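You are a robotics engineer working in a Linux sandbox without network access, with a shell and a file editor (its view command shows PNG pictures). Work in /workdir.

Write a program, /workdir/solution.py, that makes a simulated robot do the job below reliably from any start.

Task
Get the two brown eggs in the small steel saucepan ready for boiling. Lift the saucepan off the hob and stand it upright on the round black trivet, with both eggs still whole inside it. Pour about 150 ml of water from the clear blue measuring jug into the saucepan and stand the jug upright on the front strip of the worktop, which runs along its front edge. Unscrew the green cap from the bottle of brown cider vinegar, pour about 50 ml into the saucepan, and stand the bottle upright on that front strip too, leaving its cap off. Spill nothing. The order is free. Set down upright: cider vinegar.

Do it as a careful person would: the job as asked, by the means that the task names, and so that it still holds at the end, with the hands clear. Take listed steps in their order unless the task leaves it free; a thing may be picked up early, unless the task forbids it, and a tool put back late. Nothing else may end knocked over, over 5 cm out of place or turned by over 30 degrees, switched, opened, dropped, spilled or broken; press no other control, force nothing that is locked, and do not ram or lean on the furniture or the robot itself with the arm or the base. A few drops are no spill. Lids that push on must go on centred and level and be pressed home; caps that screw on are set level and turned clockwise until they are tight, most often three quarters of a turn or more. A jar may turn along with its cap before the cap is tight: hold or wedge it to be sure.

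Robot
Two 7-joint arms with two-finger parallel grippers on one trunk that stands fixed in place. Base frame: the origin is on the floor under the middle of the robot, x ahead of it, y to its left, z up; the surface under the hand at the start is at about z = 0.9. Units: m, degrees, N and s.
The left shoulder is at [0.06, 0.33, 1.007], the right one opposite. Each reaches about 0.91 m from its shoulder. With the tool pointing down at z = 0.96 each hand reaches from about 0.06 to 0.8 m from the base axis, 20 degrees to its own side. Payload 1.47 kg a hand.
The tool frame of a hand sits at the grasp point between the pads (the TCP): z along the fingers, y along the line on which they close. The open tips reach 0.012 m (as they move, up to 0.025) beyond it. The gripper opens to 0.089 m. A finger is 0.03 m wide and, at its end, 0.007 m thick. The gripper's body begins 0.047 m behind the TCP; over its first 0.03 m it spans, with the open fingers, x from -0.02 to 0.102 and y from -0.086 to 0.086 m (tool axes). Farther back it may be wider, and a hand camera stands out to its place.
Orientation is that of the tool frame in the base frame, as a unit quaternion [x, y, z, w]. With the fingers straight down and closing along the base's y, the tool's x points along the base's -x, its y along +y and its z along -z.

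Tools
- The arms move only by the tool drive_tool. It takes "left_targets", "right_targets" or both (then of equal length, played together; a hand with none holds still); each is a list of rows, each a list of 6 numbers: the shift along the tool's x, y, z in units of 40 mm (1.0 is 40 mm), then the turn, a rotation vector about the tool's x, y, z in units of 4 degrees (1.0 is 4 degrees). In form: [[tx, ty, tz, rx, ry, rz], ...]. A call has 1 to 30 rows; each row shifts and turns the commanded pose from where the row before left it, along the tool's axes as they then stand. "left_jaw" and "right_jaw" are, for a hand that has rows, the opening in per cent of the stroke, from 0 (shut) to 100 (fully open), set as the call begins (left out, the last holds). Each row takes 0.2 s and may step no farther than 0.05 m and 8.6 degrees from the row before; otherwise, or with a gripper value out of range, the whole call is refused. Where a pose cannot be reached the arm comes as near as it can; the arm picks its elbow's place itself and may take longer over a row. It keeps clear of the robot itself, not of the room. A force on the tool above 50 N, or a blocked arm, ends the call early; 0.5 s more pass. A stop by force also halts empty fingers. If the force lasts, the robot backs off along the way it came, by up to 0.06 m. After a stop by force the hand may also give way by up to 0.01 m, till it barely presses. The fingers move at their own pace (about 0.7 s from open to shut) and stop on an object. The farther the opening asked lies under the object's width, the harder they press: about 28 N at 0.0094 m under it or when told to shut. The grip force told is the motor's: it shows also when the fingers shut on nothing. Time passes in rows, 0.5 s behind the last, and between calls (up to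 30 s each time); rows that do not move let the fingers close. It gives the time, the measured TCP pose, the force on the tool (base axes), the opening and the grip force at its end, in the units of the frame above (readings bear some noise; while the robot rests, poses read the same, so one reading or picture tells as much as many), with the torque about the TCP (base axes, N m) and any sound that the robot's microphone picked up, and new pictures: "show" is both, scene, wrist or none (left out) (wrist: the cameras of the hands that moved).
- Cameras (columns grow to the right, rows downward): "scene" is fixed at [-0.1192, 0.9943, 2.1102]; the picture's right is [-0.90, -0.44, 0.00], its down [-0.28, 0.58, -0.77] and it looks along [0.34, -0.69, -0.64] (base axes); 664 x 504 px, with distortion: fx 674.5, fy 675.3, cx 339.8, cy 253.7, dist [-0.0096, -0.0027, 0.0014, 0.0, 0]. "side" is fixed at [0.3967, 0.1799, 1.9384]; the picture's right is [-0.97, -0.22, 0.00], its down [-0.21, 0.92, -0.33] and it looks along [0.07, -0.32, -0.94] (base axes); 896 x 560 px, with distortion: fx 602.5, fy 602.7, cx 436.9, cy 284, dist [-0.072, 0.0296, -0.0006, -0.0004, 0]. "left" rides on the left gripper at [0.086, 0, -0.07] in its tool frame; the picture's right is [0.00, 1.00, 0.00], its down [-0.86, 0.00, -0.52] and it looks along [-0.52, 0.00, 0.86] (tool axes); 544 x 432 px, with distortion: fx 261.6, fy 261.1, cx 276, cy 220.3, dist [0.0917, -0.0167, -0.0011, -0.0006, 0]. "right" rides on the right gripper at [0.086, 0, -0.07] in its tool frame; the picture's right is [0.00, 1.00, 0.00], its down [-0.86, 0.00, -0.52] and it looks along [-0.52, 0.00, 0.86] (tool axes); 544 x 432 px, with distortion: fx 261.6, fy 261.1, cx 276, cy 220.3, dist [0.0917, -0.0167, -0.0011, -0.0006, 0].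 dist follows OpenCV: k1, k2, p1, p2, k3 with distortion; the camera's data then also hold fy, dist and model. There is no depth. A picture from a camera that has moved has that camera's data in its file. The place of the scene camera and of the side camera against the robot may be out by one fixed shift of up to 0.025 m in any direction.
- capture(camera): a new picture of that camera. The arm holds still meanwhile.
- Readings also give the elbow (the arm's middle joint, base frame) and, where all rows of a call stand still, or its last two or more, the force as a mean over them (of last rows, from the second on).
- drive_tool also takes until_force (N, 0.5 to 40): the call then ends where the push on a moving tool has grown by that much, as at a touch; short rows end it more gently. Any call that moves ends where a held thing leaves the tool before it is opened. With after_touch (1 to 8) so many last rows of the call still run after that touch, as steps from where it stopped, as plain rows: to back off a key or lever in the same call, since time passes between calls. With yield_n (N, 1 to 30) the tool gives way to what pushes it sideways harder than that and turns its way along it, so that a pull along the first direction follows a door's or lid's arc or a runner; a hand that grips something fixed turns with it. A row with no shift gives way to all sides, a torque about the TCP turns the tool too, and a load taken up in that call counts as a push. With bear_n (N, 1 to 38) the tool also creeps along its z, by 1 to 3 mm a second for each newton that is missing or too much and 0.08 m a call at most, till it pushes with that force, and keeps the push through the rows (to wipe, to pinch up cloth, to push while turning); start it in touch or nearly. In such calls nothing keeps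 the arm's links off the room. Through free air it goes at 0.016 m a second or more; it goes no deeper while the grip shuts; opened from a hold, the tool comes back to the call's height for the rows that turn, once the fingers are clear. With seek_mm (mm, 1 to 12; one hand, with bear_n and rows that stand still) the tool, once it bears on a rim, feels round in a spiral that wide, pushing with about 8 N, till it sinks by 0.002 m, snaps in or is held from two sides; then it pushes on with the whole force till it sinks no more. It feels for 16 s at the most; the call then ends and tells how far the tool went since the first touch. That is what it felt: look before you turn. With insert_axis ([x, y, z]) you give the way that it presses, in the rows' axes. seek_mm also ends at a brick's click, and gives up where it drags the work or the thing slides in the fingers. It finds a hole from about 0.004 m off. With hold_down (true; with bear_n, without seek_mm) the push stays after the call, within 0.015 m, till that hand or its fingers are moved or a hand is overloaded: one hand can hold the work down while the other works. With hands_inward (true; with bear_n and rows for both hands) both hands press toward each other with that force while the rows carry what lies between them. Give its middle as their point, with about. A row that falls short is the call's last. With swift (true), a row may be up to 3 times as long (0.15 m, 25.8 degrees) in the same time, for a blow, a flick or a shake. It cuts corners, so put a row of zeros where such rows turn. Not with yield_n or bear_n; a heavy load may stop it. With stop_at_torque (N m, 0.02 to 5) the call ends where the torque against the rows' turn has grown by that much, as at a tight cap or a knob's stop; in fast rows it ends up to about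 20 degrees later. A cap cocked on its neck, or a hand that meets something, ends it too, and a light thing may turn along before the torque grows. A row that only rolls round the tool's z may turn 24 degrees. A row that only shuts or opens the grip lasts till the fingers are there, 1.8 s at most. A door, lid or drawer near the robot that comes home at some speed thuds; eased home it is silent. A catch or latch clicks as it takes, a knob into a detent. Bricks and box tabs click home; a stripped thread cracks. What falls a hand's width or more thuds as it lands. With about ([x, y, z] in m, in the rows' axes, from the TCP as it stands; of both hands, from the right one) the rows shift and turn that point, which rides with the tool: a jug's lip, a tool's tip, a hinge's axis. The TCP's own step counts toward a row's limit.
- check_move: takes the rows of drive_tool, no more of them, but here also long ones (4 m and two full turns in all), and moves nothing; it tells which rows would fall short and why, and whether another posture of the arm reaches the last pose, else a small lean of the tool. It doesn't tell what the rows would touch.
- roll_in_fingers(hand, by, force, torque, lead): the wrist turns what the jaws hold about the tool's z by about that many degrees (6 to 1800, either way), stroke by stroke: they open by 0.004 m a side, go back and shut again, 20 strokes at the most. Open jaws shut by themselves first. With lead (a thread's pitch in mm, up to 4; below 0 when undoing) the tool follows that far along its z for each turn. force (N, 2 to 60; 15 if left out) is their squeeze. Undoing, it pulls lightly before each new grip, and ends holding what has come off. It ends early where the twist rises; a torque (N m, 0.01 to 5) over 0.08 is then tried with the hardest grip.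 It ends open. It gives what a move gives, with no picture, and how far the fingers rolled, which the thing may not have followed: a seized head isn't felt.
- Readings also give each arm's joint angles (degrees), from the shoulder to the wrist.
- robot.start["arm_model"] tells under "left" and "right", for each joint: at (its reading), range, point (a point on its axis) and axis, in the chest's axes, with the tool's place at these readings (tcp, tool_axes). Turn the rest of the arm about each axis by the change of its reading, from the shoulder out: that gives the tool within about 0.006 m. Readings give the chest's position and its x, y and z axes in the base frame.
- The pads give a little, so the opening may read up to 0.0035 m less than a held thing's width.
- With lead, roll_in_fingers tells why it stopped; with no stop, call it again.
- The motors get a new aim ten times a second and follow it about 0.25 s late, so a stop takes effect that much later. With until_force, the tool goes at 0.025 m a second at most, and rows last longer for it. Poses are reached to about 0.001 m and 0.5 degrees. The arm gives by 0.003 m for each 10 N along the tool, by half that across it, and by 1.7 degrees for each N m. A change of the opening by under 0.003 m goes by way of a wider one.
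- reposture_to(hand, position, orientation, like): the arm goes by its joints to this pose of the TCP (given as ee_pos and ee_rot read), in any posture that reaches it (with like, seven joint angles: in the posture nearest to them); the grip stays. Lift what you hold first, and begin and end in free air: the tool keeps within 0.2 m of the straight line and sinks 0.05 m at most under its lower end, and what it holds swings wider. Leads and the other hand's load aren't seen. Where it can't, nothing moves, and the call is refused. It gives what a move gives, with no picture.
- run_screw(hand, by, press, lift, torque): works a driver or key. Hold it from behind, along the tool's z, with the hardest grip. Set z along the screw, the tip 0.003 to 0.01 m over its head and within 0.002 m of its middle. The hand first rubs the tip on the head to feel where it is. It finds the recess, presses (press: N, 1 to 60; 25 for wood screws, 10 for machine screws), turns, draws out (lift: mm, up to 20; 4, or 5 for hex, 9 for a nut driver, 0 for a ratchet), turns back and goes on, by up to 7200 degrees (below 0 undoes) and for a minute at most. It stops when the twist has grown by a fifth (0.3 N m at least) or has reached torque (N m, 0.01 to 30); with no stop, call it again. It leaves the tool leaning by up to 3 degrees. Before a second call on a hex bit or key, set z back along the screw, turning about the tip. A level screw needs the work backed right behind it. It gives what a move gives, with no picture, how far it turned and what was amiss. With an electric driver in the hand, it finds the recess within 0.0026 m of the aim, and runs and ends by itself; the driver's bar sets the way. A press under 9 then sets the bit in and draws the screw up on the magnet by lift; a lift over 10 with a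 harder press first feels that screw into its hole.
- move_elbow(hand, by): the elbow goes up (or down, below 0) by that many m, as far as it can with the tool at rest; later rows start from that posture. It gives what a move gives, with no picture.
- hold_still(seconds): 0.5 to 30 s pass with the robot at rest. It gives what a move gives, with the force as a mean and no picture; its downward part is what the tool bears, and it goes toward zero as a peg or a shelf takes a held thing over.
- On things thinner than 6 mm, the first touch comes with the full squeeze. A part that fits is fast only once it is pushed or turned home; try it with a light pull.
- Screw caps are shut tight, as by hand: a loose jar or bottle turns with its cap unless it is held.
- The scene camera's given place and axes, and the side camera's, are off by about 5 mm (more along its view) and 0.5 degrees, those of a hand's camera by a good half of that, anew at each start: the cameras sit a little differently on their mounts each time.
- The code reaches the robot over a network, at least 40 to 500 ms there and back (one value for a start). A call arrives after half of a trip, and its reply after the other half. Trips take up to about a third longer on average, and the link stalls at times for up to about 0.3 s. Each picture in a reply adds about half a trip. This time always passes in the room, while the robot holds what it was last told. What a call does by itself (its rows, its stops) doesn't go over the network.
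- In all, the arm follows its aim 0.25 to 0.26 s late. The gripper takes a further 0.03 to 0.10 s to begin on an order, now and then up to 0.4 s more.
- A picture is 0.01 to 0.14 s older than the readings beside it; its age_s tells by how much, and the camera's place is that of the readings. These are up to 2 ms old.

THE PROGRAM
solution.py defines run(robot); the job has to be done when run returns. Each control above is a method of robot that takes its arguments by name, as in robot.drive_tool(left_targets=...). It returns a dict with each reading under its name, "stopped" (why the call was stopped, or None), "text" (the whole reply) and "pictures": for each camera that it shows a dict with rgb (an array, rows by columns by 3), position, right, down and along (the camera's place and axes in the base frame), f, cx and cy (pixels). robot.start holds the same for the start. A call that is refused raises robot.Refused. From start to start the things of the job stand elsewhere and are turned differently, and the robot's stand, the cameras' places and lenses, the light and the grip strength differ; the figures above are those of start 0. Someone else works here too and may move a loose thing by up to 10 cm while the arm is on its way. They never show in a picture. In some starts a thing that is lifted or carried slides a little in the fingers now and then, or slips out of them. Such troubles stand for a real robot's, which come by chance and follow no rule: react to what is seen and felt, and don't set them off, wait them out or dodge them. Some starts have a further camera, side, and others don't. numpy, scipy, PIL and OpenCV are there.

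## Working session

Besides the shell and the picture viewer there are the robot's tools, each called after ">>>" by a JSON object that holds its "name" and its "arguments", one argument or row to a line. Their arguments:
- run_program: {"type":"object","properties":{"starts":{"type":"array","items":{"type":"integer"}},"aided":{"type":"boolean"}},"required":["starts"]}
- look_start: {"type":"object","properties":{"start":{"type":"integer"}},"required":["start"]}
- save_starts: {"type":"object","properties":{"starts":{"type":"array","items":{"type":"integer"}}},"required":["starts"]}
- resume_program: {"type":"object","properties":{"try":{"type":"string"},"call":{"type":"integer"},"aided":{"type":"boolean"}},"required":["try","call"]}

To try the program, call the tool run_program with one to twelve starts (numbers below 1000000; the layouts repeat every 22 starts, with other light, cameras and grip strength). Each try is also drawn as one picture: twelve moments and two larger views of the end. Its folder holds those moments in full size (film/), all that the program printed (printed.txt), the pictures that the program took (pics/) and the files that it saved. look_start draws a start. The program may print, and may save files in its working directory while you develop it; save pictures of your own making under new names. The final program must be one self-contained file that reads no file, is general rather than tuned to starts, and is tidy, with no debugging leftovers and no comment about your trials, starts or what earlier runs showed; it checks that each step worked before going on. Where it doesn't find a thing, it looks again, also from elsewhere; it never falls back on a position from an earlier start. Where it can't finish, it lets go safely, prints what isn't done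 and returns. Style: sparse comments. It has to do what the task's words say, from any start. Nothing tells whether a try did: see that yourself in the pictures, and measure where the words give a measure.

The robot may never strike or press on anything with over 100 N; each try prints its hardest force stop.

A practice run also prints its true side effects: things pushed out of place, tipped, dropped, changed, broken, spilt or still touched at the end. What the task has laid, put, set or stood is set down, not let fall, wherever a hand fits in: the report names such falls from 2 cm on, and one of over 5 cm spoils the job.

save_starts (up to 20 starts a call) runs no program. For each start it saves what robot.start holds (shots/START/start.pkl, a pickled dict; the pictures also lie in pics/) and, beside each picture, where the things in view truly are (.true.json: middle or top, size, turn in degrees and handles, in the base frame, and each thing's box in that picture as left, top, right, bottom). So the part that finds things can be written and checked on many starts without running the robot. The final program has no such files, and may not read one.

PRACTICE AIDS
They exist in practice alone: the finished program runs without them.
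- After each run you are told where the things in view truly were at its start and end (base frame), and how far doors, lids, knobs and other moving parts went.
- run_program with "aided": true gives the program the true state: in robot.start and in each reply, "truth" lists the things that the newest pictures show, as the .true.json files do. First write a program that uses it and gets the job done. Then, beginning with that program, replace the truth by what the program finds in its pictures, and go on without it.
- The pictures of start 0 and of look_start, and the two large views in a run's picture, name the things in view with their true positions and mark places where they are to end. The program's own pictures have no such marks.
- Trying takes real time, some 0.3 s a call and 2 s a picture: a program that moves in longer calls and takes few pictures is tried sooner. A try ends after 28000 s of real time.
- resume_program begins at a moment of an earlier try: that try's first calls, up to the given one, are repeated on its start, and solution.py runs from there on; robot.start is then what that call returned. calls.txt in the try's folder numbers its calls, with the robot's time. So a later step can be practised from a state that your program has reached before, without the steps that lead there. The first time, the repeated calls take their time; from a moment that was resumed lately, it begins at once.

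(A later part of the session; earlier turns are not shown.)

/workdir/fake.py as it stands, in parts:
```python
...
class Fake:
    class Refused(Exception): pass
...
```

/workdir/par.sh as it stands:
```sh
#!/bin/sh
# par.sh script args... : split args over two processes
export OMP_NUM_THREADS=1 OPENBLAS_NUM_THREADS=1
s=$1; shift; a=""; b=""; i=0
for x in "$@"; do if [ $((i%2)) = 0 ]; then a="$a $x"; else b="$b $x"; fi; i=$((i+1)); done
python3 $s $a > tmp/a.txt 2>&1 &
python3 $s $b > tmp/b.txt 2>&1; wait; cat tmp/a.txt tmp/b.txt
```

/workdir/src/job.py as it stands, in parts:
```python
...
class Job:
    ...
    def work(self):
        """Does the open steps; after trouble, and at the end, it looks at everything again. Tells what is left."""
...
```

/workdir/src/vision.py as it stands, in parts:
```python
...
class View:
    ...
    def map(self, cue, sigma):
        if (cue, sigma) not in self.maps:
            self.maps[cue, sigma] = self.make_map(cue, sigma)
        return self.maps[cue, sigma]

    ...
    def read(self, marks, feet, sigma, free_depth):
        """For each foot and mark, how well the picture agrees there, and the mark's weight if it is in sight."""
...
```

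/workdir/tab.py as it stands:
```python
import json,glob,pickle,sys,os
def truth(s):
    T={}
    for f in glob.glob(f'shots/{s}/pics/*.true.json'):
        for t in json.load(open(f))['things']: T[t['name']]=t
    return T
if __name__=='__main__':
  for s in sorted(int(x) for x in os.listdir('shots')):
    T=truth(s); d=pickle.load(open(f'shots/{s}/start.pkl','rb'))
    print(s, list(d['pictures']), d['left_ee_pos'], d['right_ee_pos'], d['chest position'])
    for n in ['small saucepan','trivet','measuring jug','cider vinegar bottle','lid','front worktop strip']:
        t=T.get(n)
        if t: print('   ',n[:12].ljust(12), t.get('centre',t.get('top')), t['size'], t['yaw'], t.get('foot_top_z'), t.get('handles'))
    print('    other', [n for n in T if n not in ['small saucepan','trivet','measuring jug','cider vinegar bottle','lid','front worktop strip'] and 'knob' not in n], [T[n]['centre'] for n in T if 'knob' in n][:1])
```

```bash
cd /workdir; cat src/vision.py
```

```text
# ---------------------------------------------------------------- pictures

def blur(image, sigma):
    return cv2.GaussianBlur(image, (0, 0), sigma)


def slopes(image):
    return [cv2.Sobel(image, cv2.CV_32F, *order, scale=1 / 8) for order in ((1, 0), (0, 1))]


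def ramp(values, low, high):
    return np.clip((values - low) / (high - low), 0, 1)


class View:
    """A hand camera's picture, undistorted, as maps of edges and colours at any blur."""

    def __init__(self, picture):
        self.lens = np.array([[picture["f"], 0, picture["cx"]], [0, picture["fy"], picture["cy"]], [0, 0, 1]])
        self.size = picture["rgb"].shape[1::-1]
        distortion, rgb = np.array(picture["dist"], float), picture["rgb"].astype(np.float32)
        source = cv2.initUndistortRectifyMap(self.lens, distortion, None, self.lens, self.size, cv2.CV_32FC2)[0]
        rgb = cv2.remap(rgb, source, None, cv2.INTER_LINEAR, borderMode=cv2.BORDER_REPLICATE)
        self.logs = np.log(blur(rgb, 0.8) + 10)
        inside = np.all((source > 2) & (source < np.subtract(self.size, 3)), -1)
        self.free_depth = np.where(inside, 9, 0).astype(np.float32)
        camera = shift(*picture["position"])
        camera[:3, :3] = np.transpose([picture["right"], picture["down"], picture["along"]])
        self.eye, self.to_camera = camera[:3, 3], np.linalg.inv(camera)
        self.maps = {}

    def pixels(self, in_camera):
        return in_camera[..., :2] / np.maximum(in_camera[..., 2:], 0.01) * np.diag(self.lens)[:2] + self.lens[:2, 2]

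    def cover(self, free_depth, points):
        """Marks what lies behind the convex body that these points span as hidden."""
        in_camera = carried(self.to_camera, points)
        if in_camera[:, 2].min() > 0.01:
            hull = cv2.convexHull(np.int32(self.pixels(in_camera)))
            mask = cv2.fillConvexPoly(np.zeros(free_depth.shape, np.uint8), hull, 1)
            np.minimum(free_depth, in_camera[:, 2].mean(), out=free_depth, where=mask > 0)

    def map(self, cue, sigma):
        if (cue, sigma) not in self.maps:
            self.maps[cue, sigma] = self.make_map(cue, sigma)
        return self.maps[cue, sigma]

    def make_map(self, cue, sigma):
        """Edges give twice their direction, and steps in colour their direction, as complex numbers up to 1."""
        red, green, blue = np.moveaxis(self.logs, -1, 0)
        if cue == "edge":
            u, v = slopes(self.logs)
            uu, vv, uv = (blur((a * b).mean(-1), sigma) for a, b in ((u, u), (v, v), (u, v)))
            return (uu - vv + 2j * uv) / (0.5 * (uu + vv + blur(uu + vv, 2 * sigma)) + 0.0003 / sigma)
        if cue == "green":
            return blur(ramp(green - np.maximum(red, blue), 0.1, 0.35), sigma)
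        if cue == "orange":
            return blur(ramp(red - green, 0.3, 0.55) * ramp(green - blue, 0.05, 0.25), sigma)
        level, faint = {"bluer": (blue - red, 0.04), "darker": (-green, 0.1),
                        "greener": (green - np.maximum(red, blue), 0.06)}[cue]
        u, v = slopes(blur(level, sigma) * (sigma ** 2 + 1) ** 0.5)
        power = u * u + v * v
        return -(u + 1j * v) / np.sqrt(0.5 * (power + blur(power, 2 * sigma)) + faint ** 2)

    def read(self, marks, feet, sigma, free_depth):
        """For each foot and mark, how well the picture agrees there, and the mark's weight if it is in sight."""
        to_camera = self.to_camera @ feet
        in_camera = carried(to_camera, marks.points)
        u, v = np.moveaxis(np.clip(self.pixels(in_camera), 0, np.subtract(self.size, 1.001)), -1, 0)
        field, i, j = self.map(marks.cue, sigma), v.astype(int), u.astype(int)
        a, b = v - i, u - j
        values = ((1 - a) * ((1 - b) * field[i, j] + b * field[i, j + 1])
                  + a * ((1 - b) * field[i + 1, j] + b * field[i + 1, j + 1]))
        if marks.normals is not None:
            normals = marks.normals @ np.swapaxes(to_camera[:, :3, :3], 1, 2)
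            across = normals[..., 0] - 1j * normals[..., 1]
            values = (values * (across / (np.abs(across) + 1e-12)) ** (2 if marks.cue == "edge" else 1)).real
        return values, marks.weights * ((in_camera[..., 2] > 0.02) & (in_camera[..., 2] < free_depth[i, j]))


# ---------------------------------------------------------------- how the things look

# Points in a thing's own frame where a cue should show, with the outward normals of the planes of sight.
# Eyes are the camera's places in that frame, one for each pose that is tried.
Marks = namedtuple("Marks", "cue points normals weights")


def loop(eyes, points):
    tangents = np.roll(points, -1, 0) - np.roll(points, 1, 0)
    return points, np.cross(tangents, eyes[:, None] - points), np.ones((len(eyes), len(points)))


def wall_end(eyes, points, slope, facing):
    """The part of a wall's round end where that wall faces the eye, or where it does not."""
    points, normals, _ = loop(eyes, points)
    outward = points * (1, 1, 0) / np.hypot(points[:, :1], points[:, 1:2]) - slope * UP
    return points, normals, 1.0 * ((np.sum(outward * (eyes[:, None] - points), -1) > 0) == facing)


def flanks(eyes, low, high, count):
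    """Both sides of a cone's outline; low and high are (height, radius)."""
    heights, radii = np.linspace(low, high, 2 * count + 1)[1::2].T
    slope = (high[1] - low[1]) / (high[0] - low[0])
    cosine = (low[1] + slope * (eyes[:, 2:] - low[0])) / (np.hypot(eyes[:, :1], eyes[:, 1:2]) + 1e-9)
    angles = np.arctan2(eyes[:, 1:2], eyes[:, :1]) + np.arccos(np.clip(cosine, -1, 1)) * np.repeat([1, -1], count)
    spokes = way(np.degrees(angles))
    points = spokes * np.tile(radii, 2)[:, None] + np.outer(np.tile(heights, 2), UP)
    return points, spokes - slope * UP, np.repeat(1.0 * (np.abs(cosine) < 1), 2 * count, 1)


def bar(eyes, middle, half_width, half_thickness):
    """Both sides of a bar that runs through these points in the xz plane."""
    normals = np.cross(np.gradient(middle, axis=0), eyes[:, None] - middle)
    normals /= np.linalg.norm(normals, axis=-1, keepdims=True)
    offsets = normals * np.linalg.norm(normals * (half_thickness, half_width, half_thickness), axis=-1, keepdims=True)
    points = np.hstack([middle + offsets, middle - offsets])
    return points, np.hstack([normals, -normals]), np.ones(points.shape[:2])


def joined(*parts):
    points, normals, weights = zip(*parts)
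    points = [np.broadcast_to(p, n.shape) for p, n in zip(points, normals)]
    return np.hstack(points), np.hstack(normals), np.hstack(weights)


def outline(eyes, low, high, around, along, rim=None):
    slope = (high[1] - low[1]) / (high[0] - low[0])
    rim = ring(high[1], high[0], around) if rim is None else rim
    return joined(wall_end(eyes, ring(low[1], low[0], around), slope, True), flanks(eyes, low, high, along),
                  wall_end(eyes, rim, slope, False))


def patch(eyes, points):
    return points, None, np.ones((len(eyes), len(points)))


# Each look is a list of (importance, agreement that counts as full, marks).
# Handles and spouts are part of it only where the pose's turn is tried too.

def trivet_look(eyes, turned):
    return [(2, 1, Marks("darker", *outline(eyes, (0, 0.093), (0.018, 0.091), 40, 1))),
            (1, 1, Marks("edge", *loop(eyes, ring(0.087, 0.014, 40))))]


def pan_look(eyes, turned):
    opening = np.vstack([ring(radius, PAN_HEIGHT, count) for radius, count in ((0.012, 3), (0.035, 10), (0.058, 16))])
    wall = joined(wall_end(eyes, ring(0.069, 0.006, 24), 0, True), flanks(eyes, (0.01, 0.072), (0.075, 0.072), 3))
    look = [(4, 1, Marks("edge", *loop(eyes, ring(0.0725, PAN_HEIGHT, 40)))), (0.5, 1, Marks("edge", *wall)),
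            (1.5, 0.08, Marks("orange", *patch(eyes, opening)))]
    if turned:
        look.append((2, 1, Marks("edge", *bar(eyes, pan_handle(np.linspace(0.095, 0.22, 14)), 0.0105, 0.005))))
    return look


JUG_HANDLE = np.array([(x, 0, 0.13) for x in (0.067, 0.073, 0.079, 0.085)] + [(0.092, 0, 0.124)]
                      + [(0.095, 0, z) for z in np.linspace(0.113, 0.04, 7)])


def jug_look(eyes, turned):
    rim = ring(0.0592, 0, 40)
    if turned:
        rim /= np.cos(np.radians(np.maximum(35 - np.abs(np.arange(0, 360, 9) - 180), 0)))[:, None]
    rim += JUG_HEIGHT * UP
    edge = outline(eyes, (0.002, JUG_FOOT), (JUG_HEIGHT, JUG_RADIUS), 32, 8, rim)
    look = [(3, 1, Marks("bluer", *edge)), (1, 1, Marks("edge", *edge)), (1, 1, Marks("edge", *loop(eyes, rim)))]
    if turned:
        handle = bar(eyes, JUG_HANDLE, 0.011, 0.006)
        look += [(1.2, 1, Marks("bluer", *handle)), (0.6, 1, Marks("edge", *handle))]
    return look


def bottle_look(eyes):
    body = joined(flanks(eyes, (0.005, 0.0318), (0.137, 0.0318), 9), wall_end(eyes, ring(0.031, 0.003, 16), 0, True))
    vinegar = joined(flanks(eyes, (0.105, 0.0318), (0.125, 0.0318), 4),
                     wall_end(eyes, ring(0.0315, 0.118, 16), 0, True))
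    shoulder = joined(loop(eyes, ring(0.0305, 0.135, 16)), flanks(eyes, (0.14, 0.031), (0.2, 0.0135), 5))
    return [(2, 1, Marks("edge", *body)), (0.8, 1, Marks("darker", *vinegar)), (0.8, 1, Marks("edge", *shoulder))]


def closure_look(eyes, turned):
    return [(2, 1, Marks("greener", *outline(eyes, (0.213, 0.0155), (0.235, 0.0155), 16, 3))),
            (1, 0.8, Marks("green", *patch(eyes, ring(0.008, 0.228, 6))))]


def capped_bottle_look(eyes, turned):
    return bottle_look(eyes) + closure_look(eyes, turned)


def open_bottle_look(eyes, turned):
    band = ring(0.0145, 0.215, 16)
    neck = joined(loop(eyes, band), loop(eyes, ring(0.012, BOTTLE_HEIGHT, 12)),
                  flanks(eyes, (0.2, 0.0135), (BOTTLE_HEIGHT, 0.0135), 3))
    return bottle_look(eyes) + [(1, 1, Marks("edge", *neck)), (0.8, 0.3, Marks("green", *patch(eyes, band)))]


def cap_look(eyes, turned):
    return [(2, 1, Marks("greener", *outline(eyes, (0.001, CAP_RADIUS), (CAP_HEIGHT - 0.001, CAP_RADIUS), 16, 2))),
            (1, 0.8, Marks("green", *patch(eyes, ring(0.008, CAP_HEIGHT / 2, 6))))]


# ---------------------------------------------------------------- finding

CHANCE = 0.2
LEAST_AGREEMENT = {"trivet": 0.42, "pan": 0.6, "jug": 0.5, "bottle": 0.44, "cap": 0.6}
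OPAQUE = {"pan": lathe(((0, 0.07), (PAN_HEIGHT, PAN_RADIUS)), 2), "bottle": lathe(BOTTLE_PROFILE[:2], 2)}
BALL = np.vstack([ring(np.cos(a), np.sin(a), 8) for a in np.radians([-75, -40, 0, 40, 75])])
HOB_LINES = (0.277, 0.293)
Match = namedtuple("Match", "sure score agreement sight foot")


def best_match(matches):
    return max(matches, key=lambda match: (match.sure, match.score))


class Search:
    """Matches one thing's look against some views."""

    def __init__(self, room, name, views, look=None):
        self.room, self.name, self.views = room, name, views
        self.look = look or {"trivet": trivet_look, "pan": pan_look, "jug": jug_look, "cap": cap_look,
                             "bottle": capped_bottle_look if room.capped else open_bottle_look}[name]
        self.free_depths = [view.free_depth.copy() for view in views]
        for other in OPAQUE.keys() & room.things.keys() - {name}:
            for view, free_depth in zip(views, self.free_depths):
                view.cover(free_depth, carried(room.things[other], OPAQUE[other]))

    def feet(self, places):
        """Poses from rows of x, y and yaw, each on what lies there."""
        feet = np.tile(shift(z=WORKTOP), (len(places), 1, 1))
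        feet[:, :3, 0], feet[:, :3, 1], feet[:, :2, 3] = way(places[:, 2]), way(places[:, 2] + 90), places[:, :2]
        if self.name == "pan":
            trivet = self.room.things.get("trivet", shift(9))
            feet[np.linalg.norm(places[:, :2] - trivet[:2, 3], axis=1) < TRIVET_RADIUS, 2, 3] = TRIVET_TOP
            feet[places[:, 0] > self.room.edge + 0.35, 2, 3] = HOB_TOP
        return feet

    def judge(self, feet, step, turned):
        """For each pose, the agreement beyond chance and the share of the look in sight, summed over the views."""
        scores, sight = np.zeros(len(feet)), np.full(len(feet), 1e-9)
        for view, free_depth in zip(self.views, self.free_depths):
            eyes = np.einsum("ni,nij->nj", view.eye - feet[:, :3, 3], feet[:, :3, :3])
            reach = max(np.linalg.norm(eyes - 0.1 * UP, axis=1).min(), 0.15)
            sigma = int(np.clip(round(0.5 * view.lens[0, 0] * step / reach), 1, 8))
            look = self.look(eyes, turned)
            total = sum(importance for importance, _, _ in look)
            for importance, full, marks in look:
                values, weights = view.read(marks, feet, sigma, free_depth)
                seen = weights.sum(1) + 1e-9
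                share = importance / total * seen / np.maximum(marks.weights.sum(1), 1)
                scores += share * (np.minimum((values * weights).sum(1) / seen / full, 1) - CHANCE)
                sight += share
        return scores, sight

    def best_of(self, places, step, turned):
        return places[self.judge(self.feet(places), step, turned)[0].argmax()]

    def climb(self, place, step, turned, times=2):
        near = range(-2, 3)
        around = np.array(sorted(product(near, near, near if turned else [0]), key=np.linalg.norm))
        for _ in range(times):
            place = self.best_of(place + around * (step, step, 500 * step), step, turned)
        return place

    def settle(self, place, trust=0.0):
        """The match within about 0.015 m of this place."""
        turned = self.name in HANDLED
        feet = self.feet(self.climb(self.climb(place, 0.003, turned), 0.001, turned)[None])
        (score,), (sight,) = self.judge(feet, 0.003, turned)
        agreement = CHANCE + score / sight
        return Match(sight > 0.35 and agreement + trust > LEAST_AGREEMENT[self.name], score, agreement, sight, feet[0])

    def within(self, xs, ys):
        step = 0.007 if self.name in ("bottle", "cap") else 0.01
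        grid = np.stack(np.meshgrid(np.arange(*xs, step), np.arange(*ys, step), [0]), -1)[:, :, 0]
        places = grid.reshape(-1, 3)
        batches = np.array_split(places, 1 + len(places) // 2500)
        scores = np.hstack([self.judge(self.feet(batch), step, False)[0] for batch in batches])
        if self.name != "pan":
            scores[self.room.gap_to_things(places, THINGS[THINGS.index(self.name):]) < 0.01] = -1
        peaks = np.flatnonzero(scores == cv2.dilate(scores.reshape(grid.shape[:2]), np.ones((5, 5))).ravel())
        matches = []
        for place in places[peaks[np.argsort(-scores[peaks])[:6]]]:
            place = self.climb(place, 0.004, False, 1)
            if self.name in HANDLED:
                place = self.best_of(place + np.outer(np.arange(0, 360, 3), (0, 0, 1)), 0.004, True)
            matches.append(self.settle(place))
        return best_match(matches)

    def as_before(self):
        foot = self.room.things[self.name]
        return self.settle(np.r_[foot[:2, 3], yaw_of(foot)], 0.05)

    def nearby(self):
        x, y = self.room.things[self.name][:2, 3]
        return self.within((max(x - 0.13, self.room.edge), x + 0.131), (y - 0.13, y + 0.131))

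    def anywhere(self):
        depth = 0.7 if self.name == "pan" else 0.32
        return self.within((self.room.edge + 0.01, self.room.edge + depth), (-0.75, 0.75))

    def unless_as_before(self, match):
        """The match at the place last noted, unless this one is clearly better."""
        if self.name not in self.room.things:
            return match
        before = self.as_before()
        return match if match.sure and 0.8 * match.score > before.score else before


def line_strengths(views, xs):
    """How clearly a line along y shows at each x, at the worktop's height."""
    ys = np.arange(-0.7, 0.7, 0.01)
    points, feet = np.outer(ys, (0, 1, 0)), np.array([shift(x, 0, WORKTOP) for x in xs])
    total, seen = np.zeros(len(xs)), np.full(len(xs), 20.0)
    for view in views:
        normals = np.cross((0, 1, 0), view.eye - feet[:, None, :3, 3] - points)
        values, weights = view.read(Marks("edge", points, normals, np.ones(len(ys))), feet, 1, view.free_depth)
        total += (values * weights).sum(1)
        seen += weights.sum(1)
    return total / seen


class Eyes:
    """Finds the worktop's edge and the things in the hand cameras' pictures, and notes them in the room."""

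    def __init__(self, body, room):
        self.body, self.room = body, room

    def take(self, hand):
        """A new view, with the robot's own fingers and its other arm marked as hiding what lies behind."""
        view = View(self.body.picture(hand))
        tool, half = self.body.pose(hand), self.body.width(hand) / 2
        for side in (1, -1):
            pad = product((-0.017, 0.017), (half - 0.002, half + 0.012), (-0.03, 0.027 - 0.25 * half))
            link = product((-0.02, 0.02), (half, half + 0.028), (-0.035, -0.008 - 0.25 * half))
            base = product((-0.02, 0.02), (0.03, 0.09), (-0.05, -0.045))
            for corners in (list(pad), [*link, *base]):
                view.cover(view.free_depth, carried(tool, np.multiply(corners, (1, side, 1))))
        palm = product((-0.02, 0.036), (-0.07, 0.07), (-0.05, -0.048))
        view.cover(view.free_depth, carried(tool, np.array(list(palm))))
        for centre, radius in zip(self.body.spheres(OTHER[hand]), ARM_RADII):
            view.cover(view.free_depth, centre + radius * BALL)
        return view

    def note(self, name, match):
        if match.sure:
            self.room.things[name] = match.foot
        return match.sure

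    def find_edge(self, views):
        """The worktop's edge is the line that has the hob's front behind it."""
        xs = np.arange(0.12, 0.48, 0.002)
        scores = np.mean([line_strengths(views, xs + depth) for depth in (0, *HOB_LINES)], 0)
        if scores.max() > 0.35:
            self.room.edge = xs[scores.argmax()]
        return self.room.edge is not None

    def find_all(self, views):
        """Tells what it could not find."""
        if not self.find_edge(views):
            return ["worktop"]
        missing = []
        for name in THINGS:
            if name != "cap" or not self.room.capped:
                search = Search(self.room, name, views)
                if not self.note(name, search.unless_as_before(search.anywhere())):
                    missing.append(name)
        return [name for name in missing if name != "cap"]

    def find(self, name, view):
        search = Search(self.room, name, [view])
        return self.note(name, best_match([search.nearby(), search.as_before()]))

    def sees_change(self, name, view, tolerance):
        """Whether a view, poor as it may be, speaks clearly against the place noted for a thing."""
        search = Search(self.room, name, [view])
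        match = search.unless_as_before(search.nearby())
        off = distance(match.foot, self.room.things[name])
        return match.sight > 0.35 and (match.agreement < 0.3 or off > tolerance)

    def centre_on_cap(self, views):
        """The views differ by a turn about the bottle. The camera's own error turns along, and so drops out."""
        matches = [Search(self.room, "bottle", [view], closure_look).as_before() for view in views]
        if not all(match.sure for match in matches):
            return False
        turns = [turn("z", bearing(view.to_camera[0, :3]))[:2, :2] for view in views]
        terms = np.vstack([np.hstack([np.eye(2), spin]) for spin in turns])
        solution = np.linalg.solve(terms, np.hstack([match.foot[:2, 3] for match in matches]))
        self.room.things["bottle"] = standing(solution[:2], WORKTOP)
        return True
```

```bash
cd /workdir; export OMP_NUM_THREADS=1 OPENBLAS_NUM_THREADS=1; cat tplan.py | head -120; cat fake.py | head -150
```

```text
import sys,os,time,importlib.util,numpy as np
os.environ['OMP_NUM_THREADS']='1'
np.set_printoptions(precision=2,suppress=True,linewidth=200)
os.system(f'cat src/core.py src/aided.py src/job.py > tmp/s{os.getpid()}.py')
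sp=importlib.util.spec_from_file_location('S',f'tmp/s{os.getpid()}.py'); S=importlib.util.module_from_spec(sp); sp.loader.exec_module(S); os.remove(f'tmp/s{os.getpid()}.py')
from fake import Fake
S.print=lambda *a:notes.append('!'+str(a[-1])) if '!'+str(a[-1]) not in notes else 0
V=int(os.environ.get('V',0)); J=float(os.environ.get('J',0))
enter=S.Body.enter
def ent(self,plans):
    p=enter(self,plans); g=p.option.grip
    if g is not None:
        d=f'{g.name}{g.jaw if g.name=="jug" else ""} h{S.wrap(S.bearing(p.option.route[0][:3,2]+p.option.route[0][:3,0])):.0f} >{p.option.aim}'
        notes.append(f'{p.hand[0]}:{d} c{p.cost:.1f}'+(f' {self.joints(p.hand).round()}' if V else ''))
    elif V>1 or p.cost>3: notes.append(f'({p.hand[0]} {p.cost:.1f} {self.joints(p.hand).round() if V else ""})')
    return p
S.Body.enter=ent
sb=S.Job.stand_by
def stb(self,h):
    sb(self,h)
    if V>1 or abs(self.body.joints(h)[2])>30: notes.append(f'[home {h[0]} {self.body.joints(h).round()}]')
S.Job.stand_by=stb
for a in sys.argv[1:]:
    n=int(a); notes=[]; t=time.time(); f=Fake(n%22,S,jitter=J,seed=n); job=S.Job(f); un=job.work()
    print(n,getattr(f,'moved',''),'UNDONE %s'%un if un else 'ok',f'sim {f.t:.0f} cpu {time.time()-t:.0f}',('\n   ' if V else ' | ').join(notes),f.log,flush=True)
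"""kinematic stand-in robot with crude object handling, for testing the planner offline"""
import pickle, numpy as np
from kin import *
from tab import truth
class Fake:
    class Refused(Exception): pass
    def __init__(s,n,S,verbose=False,jitter=0,seed=0):
        s.S=S; s.start=pickle.load(open(f'shots/{n}/start.pkl','rb')); s.t=0; s.v=verbose
        T={**(truth(n+22) if n+22<40 else {}),**truth(n)}; s.strip=T['front worktop strip']
        s.obj={k:S.true_pose(list(T.values()),k) for k in S.TRUE_NAMES}
        rng=np.random.default_rng(seed)
        if seed>=1000:
            U=rng.uniform; e=U(.205,.365); sy=U(-.15,.2); s.strip=dict(s.strip,top=[e+.13,sy,.9])
            while True:
                o=dict(trivet=S.standing((e+U(.075,.2),sy+U(-.14,.06)),.9),pan=S.standing((e+.562,sy-.04),.95,184),jug=S.standing((e+U(.12,.21),sy+U(-.37,-.23)),.9,U(0,360)),bottle=S.standing((e+U(.13,.205),sy+U(.14,.225)),.9))
                room=S.Room(); room.things=o
                if all(room.gap_to_things(S.carried(o[k],S.OUTLINES[k])*[1,1,0],(k,)).min()>.025 for k in('jug','bottle')): break
            s.obj=dict(o,cap=S.raised(o['bottle'],.218)); s.moved=(round(e,2),round(sy,2))
        if jitter:
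            for _ in range(100):
                k=rng.choice(['jug','bottle','trivet','pan']); a=rng.uniform(0,360); P=S.shift(*(S.way(a)*rng.uniform(.05,jitter)))@s.obj[k]
                room=S.Room(); room.things={m:p for m,p in s.obj.items() if m not in(k,'cap')}
                rad={'jug':.105,'bottle':.035,'trivet':.09,'pan':.08}[k]
                if room.gap_to_things(P[:3,3][None]*[1,1,0])[0]>rad+.01 and (k=='pan' or -0.08<P[0,3]-s.strip['top'][0]<0.1): break
            s.obj[k]=P; s.moved=(k,round(a))
            if k=='bottle': s.obj['cap']=S.raised(P,.218)
        s.K={h:Kin(s.start['arm_model'][h]) for h in('left','right')}; s.q={h:np.array(s.start[h+'_joint angles']) for h in s.K}
        s.c={h:s.K[h].fk(s.q[h])[:2] for h in s.K}; s.w={h:.089 for h in s.K}; s.held={}; s.mass={'pan':6.1,'jug':4.1,'bottle':7.33,'cap':.03}; s.log=[]; s.capped=True
    def T(s,h):
        p,R=s.K[h].fk(s.q[h])[:2]; M=np.eye(4); M[:3,:3]=R; M[:3,3]=p; return M
    def reply(s,stopped=None):
        r=dict(s.start); r['time']=s.t; r['stopped']=stopped; r['text']=''
        for h in s.K:
            p,R,P,A=s.K[h].fk(s.q[h]); r[h+'_ee_pos']=p; r[h+'_ee_rot']=Rot.from_matrix(R).as_quat(); r[h+'_joint angles']=[float(v) for v in s.q[h].round(1)]
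            r[h+'_mean force']=[0,0,-s.mass[s.held[h][0]] if h in s.held else 0]; r[h+'_grip_width']=s.w[h]
        r['truth']=[s.strip]
        for k,P in s.obj.items():
            back, half = {"pan": (0.078, 0.046), "trivet": (0, 0.009), "jug": (0.0145, 0.072), "bottle": (0, 0.116), "cap": (0, 0.009)}[k]
            r['truth'].append(dict(name=s.S.TRUE_NAMES[k],centre=(P@[back,0,half,1])[:3],yaw=s.S.yaw_of(P)))
        return r
    def drive_tool(s,**k):
        for h in s.K:
            j=k.get(h+'_jaw')
            if j==0:
                p=s.T(h)[:3,3]; d={n:np.linalg.norm((s.obj[n]@np.r_[g,1])[:3]-p) for n,g in dict(pan=[.11,0,.065],jug=[.078,0,.108] if s.T(h)[2,2]<-.7 else [.095,0,.08],bottle=[0,0,.09]).items()}; n=min(d,key=d.get)
                s.w[h]=dict(pan=.026,jug=.05 if s.T(h)[2,2]<-.7 else .01,bottle=.064)[n] if d[n]<.015 else 0
                if s.w[h]: s.held[h]=(n,np.linalg.inv(s.T(h))@s.obj[n])
            elif j is not None: s.w[h]=.089*j/100; s.held.pop(h,None)
            worst=0
            for row in k.get(h+'_targets',[]):
                assert np.linalg.norm(row[:3])<=1.25 and np.linalg.norm(row[3:])<=2.15,row
                p,R=s.c[h]; s.c[h]=(p+R@np.array(row[:3])*0.04,R@Rot.from_rotvec(np.radians(row[3:])*4).as_matrix())
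                s.q[h],e=s.K[h].ik(*s.c[h],s.q[h]); worst=max(worst,e); s.t+=0.2
                if h in s.held:
                    n,G=s.held[h]; P=s.obj[n]=s.T(h)@G; tilt=np.degrees(np.arccos(min(P[2,2],1)))
                    if n=='bottle' and s.capped: s.obj['cap']=s.S.raised(P,.218)
                    if n=='jug': s.mass[n]=min(s.mass[n],4.1-(tilt-61)*.108)
                    if n=='bottle': s.mass[n]=min(s.mass[n],7.33-(tilt-79.7)*.19)
                    if k.get('until_force') and P[2,3]<(.918 if n=='pan' else .9) and s.c[h][0][2]<p[2]: return s.reply('force')
            if worst>0.002: s.log.append(f'BAD {h} {worst:.3f} {s.q[h].round()}')
        s.t+=0.8; return s.reply()
    def reposture_to(s,hand,position,orientation,like):
        s.c[hand]=(np.array(position),Rot.from_quat(orientation).as_matrix()); q0=s.q[hand]
        a=s.T(hand)[:3,3]; b=np.array(position); pts=np.array([s.K[hand].fk(q0+(np.array(like)-q0)*u)[0] for u in np.linspace(0,1,20)])
        u=np.clip((pts-a)@(b-a)/max((b-a)@(b-a),1e-9),0,1); off=np.linalg.norm(pts-a-u[:,None]*(b-a),axis=1).max(); sink=min(a[2],b[2])-pts[:,2].min()
        if off>.2 or sink>.05: s.log.append(f'wide {hand} {off:.2f} {sink:.2f}')
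        s.q[hand],e=s.K[hand].ik(*s.c[hand],like); s.t+=3; return s.reply()
    def move_elbow(s,hand,by):
        K=s.K[hand]; q=s.q[hand]; z0=K.fk(q)[2][3,2]
        for _ in range(80):
            x,Q,P,A=K.fk(q); n=np.linalg.svd(np.vstack([np.cross(A,x-P).T,A.T]))[2][-1]*2
            c=[K.ik(*s.c[hand],q+d*n)[0] for d in (1,-1)]; z=[K.fk(v)[2][3,2]*np.sign(by) for v in c]
            if max(z)<=P[3,2]*np.sign(by)+1e-5 or abs(P[3,2]-z0)>abs(by): break
            q=c[int(np.argmax(z))]
        s.q[hand]=q; s.t+=2; return s.reply()
    def hold_still(s,seconds): s.t+=seconds+0.9; return s.reply()
    def capture(s,camera): s.t+=0.4; return s.reply()
    def roll_in_fingers(s,hand,**k):
        s.w[hand]=.031; s.held[hand]=('cap',np.linalg.inv(s.T(hand))@s.obj['cap']); s.capped=False; s.t+=22; r=s.reply(); r['text']='come off'; return r
```

```bash
cd /workdir; export OMP_NUM_THREADS=1 OPENBLAS_NUM_THREADS=1; time timeout 560 ./par.sh tplan.py $(seq 0 21) 1007 1084 | cut -c1-220
```

```text
real	9m20.017s
user	0m0.018s
sys	0m0.012s
```

```bash
cd /workdir; md5sum solution.py; ps aux | grep -E "tplan|python" | grep -v grep | cut -c1-200; cat tmp/a.txt tmp/b.txt | cut -c1-240
```

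```text
95fd6173ec1bfed5b2ae38ff6e059136  solution.py
0  ok sim 1072 cpu 41 r:bottle h97 >None c0.6 | l:cap h-20 >None c1.6 | r:pan h5 >165 c1.9 | r:jug80 h66 >135 c2.0 | !Poured 150 ml of water. | l:bottle h-106 >300 c2.7 | !Poured 50 ml of vinegar. []
2  ok sim 1075 cpu 40 r:bottle h76 >None c0.9 | l:cap h-70 >None c1.9 | r:pan h5 >165 c2.0 | r:jug80 h95 >120 c1.6 | !Poured 150 ml of water. | l:bottle h-101 >300 c3.4 | !Poured 50 ml of vinegar. []
4  ok sim 1099 cpu 90 r:bottle h71 >None c2.6 | l:cap h-10 >None c2.0 | l:pan h4 >210 c1.3 | r:jug80 h8 >None c0.2 | r:jug36 h-30 >75 c3.5 | !Poured 150 ml of water. | l:bottle h-66 >320 c3.0 | !Poured 50 ml of vinegar. []
6  ok sim 1075 cpu 41 r:bottle h40 >None c1.8 | l:cap h-70 >None c1.7 | l:pan h5 >195 c1.6 | r:jug80 h-69 >120 c1.9 | !Poured 150 ml of water. | l:bottle h-85 >320 c2.7 | !Poured 50 ml of vinegar. []
8  ok sim 1117 cpu 76 r:bottle h74 >None c1.6 | l:cap h-70 >None c1.7 | l:pan h4 >210 c1.4 | r:jug80 h32 >None c0.2 | l:jug80 h-175 >60 c3.0 | !Poured 150 ml of water. | l:bottle h-64 >320 c2.7 | !Poured 50 ml of vinegar. []
10  ok sim 1076 cpu 47 r:bottle h81 >None c1.0 | l:cap h-70 >None c1.7 | r:pan h5 >165 c1.7 | r:jug80 h-63 >120 c1.7 | !Poured 150 ml of water. | l:bottle h-99 >300 c2.8 | !Poured 50 ml of vinegar. []
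12  ok sim 1079 cpu 45 r:bottle h90 >None c0.6 | l:cap h-70 >None c1.8 | r:pan h4 >165 c2.5 | r:jug80 h147 >120 c2.6 | !Poured 150 ml of water. | l:bottle h-109 >300 c3.1 | !Poured 50 ml of vinegar. []
14  ok sim 1077 cpu 46 r:bottle h98 >None c1.1 | l:cap h-20 >None c1.6 | r:pan h4 >150 c3.2 | r:jug80 h-18 >150 c4.1 | !Poured 150 ml of water. | l:bottle h-117 >280 c3.0 | !Poured 50 ml of vinegar. []
16  ok sim 1077 cpu 48 r:bottle h68 >None c1.1 | l:cap h-70 >None c1.9 | l:pan h4 >210 c1.7 | r:jug80 h84 >135 c2.2 | !Poured 150 ml of water. | l:bottle h-77 >300 c4.6 | !Poured 50 ml of vinegar. []
18  ok sim 1073 cpu 43 r:bottle h86 >None c0.9 | l:cap h-70 >None c1.7 | l:pan h4 >195 c1.2 | r:jug80 h5 >120 c1.1 | !Poured 150 ml of water. | l:bottle h-77 >300 c3.0 | !Poured 50 ml of vinegar. []
1  ok sim 1072 cpu 38 r:bottle h82 >None c1.0 | l:cap h-70 >None c1.7 | r:pan h4 >180 c1.6 | r:jug80 h15 >120 c2.0 | !Poured 150 ml of water. | l:bottle h-81 >320 c2.6 | !Poured 50 ml of vinegar. []
3  ok sim 1077 cpu 45 r:bottle h86 >None c1.0 | l:cap h-70 >None c1.8 | l:pan h4 >195 c1.4 | r:jug80 h86 >135 c2.7 | !Poured 150 ml of water. | l:bottle h-70 >300 c3.1 | !Poured 50 ml of vinegar. []
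5  ok sim 1082 cpu 38 r:bottle h22 >None c2.1 | l:cap h-70 >None c2.0 | l:pan h4 >195 c2.1 | r:jug80 h-173 >120 c4.3 | !Poured 150 ml of water. | l:bottle h-79 >300 c2.9 | !Poured 50 ml of vinegar. []
7  ok sim 1073 cpu 41 r:bottle h86 >None c0.9 | l:cap h-70 >None c1.7 | l:pan h4 >195 c1.1 | r:jug80 h48 >120 c2.5 | !Poured 150 ml of water. | l:bottle h-76 >320 c2.9 | !Poured 50 ml of vinegar. []
9  ok sim 1079 cpu 45 r:bottle h91 >None c0.8 | l:cap h10 >None c1.6 | r:pan h4 >195 c1.2 | l:jug80 h-133 >60 c4.3 | !Poured 150 ml of water. | l:bottle h-71 >300 c3.0 | !Poured 50 ml of vinegar. []
11  ok sim 1075 cpu 38 r:bottle h75 >None c1.4 | l:cap h-70 >None c2.2 | r:pan h4 >180 c1.9 | r:jug80 h-71 >120 c1.6 | !Poured 150 ml of water. | l:bottle h-97 >300 c3.3 | !Poured 50 ml of vinegar. []
13  ok sim 1080 cpu 44 r:bottle h90 >None c0.7 | l:cap h-70 >None c1.7 | l:pan h4 >210 c1.6 | r:jug36 h100 >165 c4.9 | !Poured 150 ml of water. | l:bottle h-75 >300 c5.0 | !Poured 50 ml of vinegar. []
15  ok sim 1076 cpu 47 r:bottle h95 >None c0.6 | l:cap h-40 >None c1.7 | r:pan h5 >150 c2.1 | r:jug80 h117 >120 c2.3 | !Poured 150 ml of water. | l:bottle h-104 >300 c3.6 | !Poured 50 ml of vinegar. []
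17  ok sim 1107 cpu 86 r:bottle h87 >None c0.8 | l:cap h-70 >None c1.8 | l:pan h4 >195 c1.2 | r:jug80 h-34 >None c0.5 | r:jug36 h90 >45 c2.5 | !Poured 150 ml of water. | l:bottle h-56 >340 c2.6 | !Poured 50 ml of vinegar. []
19  ok sim 1077 cpu 47 l:bottle h-100 >None c1.1 | r:cap h160 >None c2.3 | r:pan h4 >165 c3.0 | r:jug80 h-68 >75 c2.9 | !Poured 150 ml of water. | l:bottle h-115 >300 c2.8 | !Poured 50 ml of vinegar. []
```

```bash
cd /workdir; export OMP_NUM_THREADS=1 OPENBLAS_NUM_THREADS=1; time timeout 560 ./par.sh tplan.py 20 21 1007 1084 | cut -c1-420; cat tv4.py
```

```text
20  ok sim 1107 cpu 84 r:bottle h67 >None c1.7 | l:cap h-70 >None c1.9 | l:pan h4 >195 c1.5 | r:jug80 h62 >None c0.5 | r:jug36 h90 >45 c2.7 | !Poured 150 ml of water. | l:bottle h-62 >320 c2.7 | !Poured 50 ml of vinegar. []
1007 (0.22, 0.14) ok sim 1079 cpu 37 r:bottle h77 >None c1.6 | l:cap h10 >None c1.6 | r:pan h4 >210 c1.5 | r:jug36 h111 >60 c4.5 | !Poured 150 ml of water. | r:bottle h107 >80 c5.4 | !Poured 50 ml of vinegar. []
21  ok sim 1108 cpu 80 r:bottle h90 >None c0.8 | l:cap h-70 >None c1.7 | l:pan h4 >210 c1.9 | r:jug80 h23 >None c0.2 | l:jug80 h-115 >60 c2.6 | !Poured 150 ml of water. | l:bottle h-70 >320 c3.8 | !Poured 50 ml of vinegar. []
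1084 (0.34, -0.13) ok sim 1106 cpu 86 [home r [ -8.   0. -58.  75.  39. 107. -49.]] | r:bottle h102 >None c0.6 | l:cap h-20 >None c2.0 | [home r [ -8.   0. -58.  75.  39. 107. -49.]] | r:pan h4 >225 c3.1 | [home r [ 29.  -1. -93.  75.  38. 106. -48.]] | r:jug80 h108 >None c1.5 | (r 3.8 ) | [home r [ 100.   -7. -156.   69.   35.  101.  -41.]] | r:jug80 h-25 >105 c33.0 | !Poured 150 ml of water. | (r 11.6 ) | [home r [
"""Eyes API tests: sees_change with and without moves; centre_on_cap"""
from tv import *
def setup2(d):
    room=S.Room(); room.edge=d['edge']; room.things=dict(d['things']); room.capped=d['capped']
    if d['capped']: room.things.pop('cap')
    eyes=S.Eyes(S.Body(Still(d)),room); return eyes,eyes.take(d['hand'])
def one(i):
    d=D[i]; name=target(d); k=kind(d,i); eyes,v=setup2(d); room=eyes.room; true=d['things'][name]; rng=np.random.default_rng(i)
    belief=true
    if k=='near':
        e2,v2=setup2(D[i-1]); assert e2.find(name,v2); belief=e2.room.things[name]
    room.things[name]=belief; se=S.Search(room,name,[v]); m=se.unless_as_before(se.nearby()); still=(S.distance(m.foot,belief)*1000,m.agreement,m.sight)
    out=[]
    for r in (.018,.03,.06,.1):
        room.things[name]=S.shift(*(S.way(rng.uniform(0,360))*r))@belief@S.turn('z',rng.uniform(-20,20)*(name in S.HANDLED))
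        ch=eyes.sees_change(name,v,.01 if k=='near' else .02); ok=eyes.find(name,v)
        out.append((ch,ok,err(name,room.things[name],true)[0]))
    return dict(i=i,key=name+('' if name!='bottle' else '-c' if d['capped'] else '-o')+' '+k,still=still,moved=out)
if __name__=='__main__':
    from multiprocessing import Pool
    idx=[i for i,d in enumerate(D) if target(d) and kind(d,i) in('near','watch') and not('watch' in d['stack'] and d['run'].startswith('006'))]
    R=Pool(2).map(one,idx)
    for k in sorted({r['key'] for r in R}):
        rs=[r for r in R if r['key']==k]; st=np.array([r['still'] for r in rs]); mv=np.array([r['moved'] for r in rs],float)
        print(f'{k:14}',len(rs),'still d',np.sort(st[:,0])[[len(rs)//2,-3,-2,-1]].round(1),'agree',st[:,1].min().round(2),'sight',st[:,2].min().round(2),'| detected',mv[:,:,0].sum(0),'found',mv[:,:,1].sum(0),'bad',((mv[:,:,2]>15)*mv[:,:,1]).sum(0))
    for i,d in enumerate(D[:-1]):
        if d['stack'][-2:]==['uncap','take'] and D[i+1]['stack'][-2:]==['uncap','take'] and D[i+1]['hand']==d['hand']:
            eyes,v=setup2(d); v2=setup2(D[i+1])[1]; true=d['things']['cap']; room=eyes.room; room.things['bottle']=S.shift(.004,-.003)@room.things['bottle']
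            ms=[S.Search(room,'bottle',[x],S.closure_look).as_before() for x in(v,v2)]; ok=eyes.centre_on_cap([v,v2])
            print(d['run'],ok,((room.things['bottle']-true)[:2,3]*1000).round(1),[(((m.foot-true)[:2,3]*1000).round(1).tolist(),round(m.agreement,2),round(m.sight,2)) for m in ms])
real	2m47.262s
user	4m43.949s
sys	0m2.444s
```

```bash
cd /workdir; export OMP_NUM_THREADS=1 OPENBLAS_NUM_THREADS=1; grep ^1084 tmp/b.txt | cut -c400-; sed -i 's/\.01 if k==.near. else \.02/.014 if k=="near" else .02/' tv4.py; time timeout 560 python tv4.py | cut -c1-200
```

```text
(r 11.6 ) | [home r [ 108.  -25. -163.   42.   32.  109.  -39.]] | l:bottle h26 >280 c3.1 | !Poured 50 ml of vinegar. | (r 36.5 ) | (r 11.9 ) | [home r [ 106.  -16. -173.   54.   38.  112.  -47.]] []
bottle-c near  16 still d [3.2 7.1 7.6 8.9] agree 0.56 sight 0.53 | detected [12. 16. 16. 16.] found [16. 16. 16. 16.] bad [0. 0. 0. 0.]
bottle-o near  17 still d [ 7.3 12.  13.  17.3] agree 0.43 sight 0.64 | detected [15. 17. 16. 17.] found [16. 17. 16. 16.] bad [2. 4. 3. 3.]
jug near       20 still d [1.  3.  3.6 6.7] agree 0.53 sight 0.6 | detected [18. 20. 20. 19.] found [19. 18. 18. 19.] bad [0. 0. 0. 0.]
pan near       16 still d [2.2 4.5 4.5 5. ] agree 0.82 sight 0.83 | detected [16. 16. 16. 16.] found [16. 16. 16. 16.] bad [0. 0. 0. 0.]
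pan watch      80 still d [ 5.1 10.3 10.3 10.4] agree 0.81 sight 0.39 | detected [15. 80. 80. 80.] found [80. 80. 80. 80.] bad [0. 0. 0. 0.]
trivet watch   40 still d [ 5.  13.2 15.8 16.1] agree 0.45 sight 0.18 | detected [ 9. 34. 38. 38.] found [38. 38. 38. 38.] bad [4. 4. 4. 4.]
006_start101 True [-0.5  0. ] [([-1.0, -3.0], np.float64(0.95), np.float64(1.0)), ([0.0, 3.0], np.float64(0.96), np.float64(1.0))]
006_start114 True [-1.   0.5] [([2.0, 1.0], np.float64(0.95), np.float64(1.0)), ([-4.0, 0.0], np.float64(1.0), np.float64(1.0))]
006_start116 True [0. 1.] [([-1.0, 4.0], np.float64(0.96), np.float64(1.0)), ([1.0, -2.0], np.float64(0.94), np.float64(1.0))]
006_start124 True [-0.5 -0. ] [([0.0, 3.0], np.float64(0.95), np.float64(1.0)), ([-1.0, -3.0], np.float64(0.98), np.float64(1.0))]
007_start200 True [-1.8 -0.6] [([2.0, 0.0], np.float64(0.94), np.float64(1.0)), ([-3.0, 3.0], np.float64(0.96), np.float64(1.0))]
007_start201 True [-1.6 -0.2] [([0.0, 2.0], np.float64(0.88), np.float64(1.0)), ([-4.0, 1.0], np.float64(0.96), np.float64(1.0))]
007_start202 True [-0.7  0.4] [([-2.0, 4.0], np.float64(0.96), np.float64(1.0)), ([3.0, 1.0], np.float64(0.9), np.float64(1.0))]
007_start203 True [ 0.8 -0.2] [([-1.0, 0.0], np.float64(0.98), np.float64(1.0)), ([1.0, -2.0], np.float64(1.0), np.float64(1.0))]
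007_start204 True [-0.1  1.1] [([0.0, 2.0], np.float64(0.9), np.float64(1.0)), ([-1.0, 1.0], np.float64(0.94), np.float64(1.0))]
007_start205 True [ 0.  -0.2] [([-1.0, -1.0], np.float64(0.96), np.float64(1.0)), ([1.0, -1.0], np.float64(1.0), np.float64(1.0))]
007_start206 True [0.3 0.4] [([4.0, 1.0], np.float64(0.93), np.float64(1.0)), ([-1.0, 4.0], np.float64(0.97), np.float64(1.0))]
007_start207 True [-1.4  0.7] [([0.0, 1.0], np.float64(0.94), np.float64(1.0)), ([-2.0, 2.0], np.float64(1.0), np.float64(1.0))]
007_start209 True [-0.4  1.2] [([-2.0, -1.0], np.float64(0.88), np.float64(1.0)), ([2.0, 0.0], np.float64(0.9), np.float64(1.0))]
007_start210 True [-1.2  0. ] [([-2.0, 1.0], np.float64(0.93), np.float64(1.0)), ([-2.0, -1.0], np.float64(0.96), np.float64(1.0))]
007_start213 True [-0.7  1.1] [([-4.0, 0.0], np.float64(0.91), np.float64(1.0)), ([1.0, -2.0], np.float64(0.96), np.float64(1.0))]
007_start215 True [-0.8 -0.9] [([1.0, -2.0], np.float64(0.94), np.float64(1.0)), ([0.0, 1.0], np.float64(0.97), np.float64(1.0))]
real	5m36.907s
user	10m39.087s
sys	0m3.360s
```

```bash
cd /workdir; export OMP_NUM_THREADS=1 OPENBLAS_NUM_THREADS=1
cat > tref.py <<'EOF'
"""stand-in robot whose calls are now and then broken off"""
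import sys,os,importlib.util,numpy as np
os.system(f'cat src/core.py src/aided.py src/job.py > tmp/s{os.getpid()}.py')
sp=importlib.util.spec_from_file_location('S',f'tmp/s{os.getpid()}.py'); S=importlib.util.module_from_spec(sp); sp.loader.exec_module(S); os.remove(f'tmp/s{os.getpid()}.py')
from fake import Fake
class F(Fake):
    def hold_still(s,seconds):
        if seconds>0.5 and s.rng.random()<0.08: s.n+=1; raise s.Refused('broke off')
        return super().hold_still(seconds)
    def drive_tool(s,**k):
        if s.rng.random()<0.012:
            s.n+=1; k={a:(v[:len(v)//2] if a.endswith('targets') else v) for a,v in k.items()}; super().drive_tool(**k); raise s.Refused('broke off')
        return super().drive_tool(**k)
for a in sys.argv[1:]:
    n=int(a); notes=[]; S.print=lambda *a:notes.append(' '.join(map(str,a)))
    f=F(n%22,S); f.rng=np.random.default_rng(n); f.n=0; un=S.Job(f).work()
    print(n,'UNDONE %s'%un if un else 'ok',f.n,f'sim {f.t:.0f}',' | '.join(notes),f.log,{k:round(v,2) for k,v in f.mass.items()},flush=True)
EOF
time timeout 500 ./par.sh tref.py 0 1 2 3 5 6 | cut -c1-700
./build.sh final tmp/final_v12.py; awk 'length>120' tmp/final_v12.py | wc -l; python -m pyflakes tmp/final_v12.py 2>&1 | head
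python - <<'EOF'
import ast,re,collections
src=open('/workdir/tmp/final_v12.py').read(); t=ast.parse(src)
names=[n.name for n in ast.walk(t) if isinstance(n,(ast.FunctionDef,ast.ClassDef))]+[x.id for n in t.body if isinstance(n,ast.Assign) for tt in n.targets for x in ast.walk(tt) if isinstance(x,ast.Name)]
print([n for n in names if len(re.findall(r'\b'+n+r'\b',src))<2], len(src.splitlines()))
EOF
```

```text
0 ok 13 sim 2032 Trying again: drive_tool: broke off | hold_still: broke off | Poured 150 ml of water. | hold_still: broke off | hold_still: broke off | hold_still: broke off | Trying again: drive_tool: broke off | hold_still: broke off | hold_still: broke off | hold_still: broke off | hold_still: broke off | hold_still: broke off | hold_still: broke off | Poured 49 ml of vinegar. | Trying again: drive_tool: broke off [] {'pan': 6.1, 'jug': np.float64(2.62), 'bottle': np.float64(6.85), 'cap': 0.03}
2 ok 8 sim 1336 hold_still: broke off | hold_still: broke off | Poured 150 ml of water. | Trying again: drive_tool: broke off | Trying again: drive_tool: broke off | hold_still: broke off | Trying again: drive_tool: broke off | hold_still: broke off | hold_still: broke off | Poured 47 ml of vinegar. [] {'pan': 6.1, 'jug': np.float64(2.62), 'bottle': np.float64(6.87), 'cap': 0.03}
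5 ok 10 sim 1348 Trying again: drive_tool: broke off | the pan did not come to stand where it should | Trying again: drive_tool: broke off | hold_still: broke off | Trying again: hold_still: broke off | Trying again: drive_tool: broke off | hold_still: broke off | hold_still: broke off | Poured 151 ml of water. | hold_still: broke off | hold_still: broke off | hold_still: broke off | Poured 50 ml of vinegar. [] {'pan': 6.1, 'jug': np.float64(2.62), 'bottle': np.float64(6.84), 'cap': 0.03}
1 ok 3 sim 1122 hold_still: broke off | hold_still: broke off | Poured 150 ml of water. | Trying again: drive_tool: broke off | Poured 50 ml of vinegar. [] {'pan': 6.1, 'jug': np.float64(2.62), 'bottle': np.float64(6.84), 'cap': 0.03}
3 ok 3 sim 1110 Trying again: drive_tool: broke off | Poured 150 ml of water. | hold_still: broke off | Poured 50 ml of vinegar. | Trying again: drive_tool: broke off [] {'pan': 6.1, 'jug': np.float64(2.62), 'bottle': np.float64(6.84), 'cap': 0.03}
6 UNDONE ['unscrew the cap', 'stand the saucepan on the trivet', 'pour the water', 'pour the vinegar'] 1 sim 48 Trying again: drive_tool: broke off | Trying again: no clear way for the arm | Trying again: no clear way for the arm | Trying again: no clear way for the arm | Trying again: no clear way for the arm | Trying again: no clear way for the arm | Trying again: no clear way for the arm | Trying again: no clear way for the arm [] {'pan': 6.1, 'jug': 4.1, 'bottle': 7.33, 'cap': 0.03}
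0
python3.13: No module named pyflakes
['run'] 1419
real	3m33.227s
user	5m18.459s
sys	0m2.426s
```

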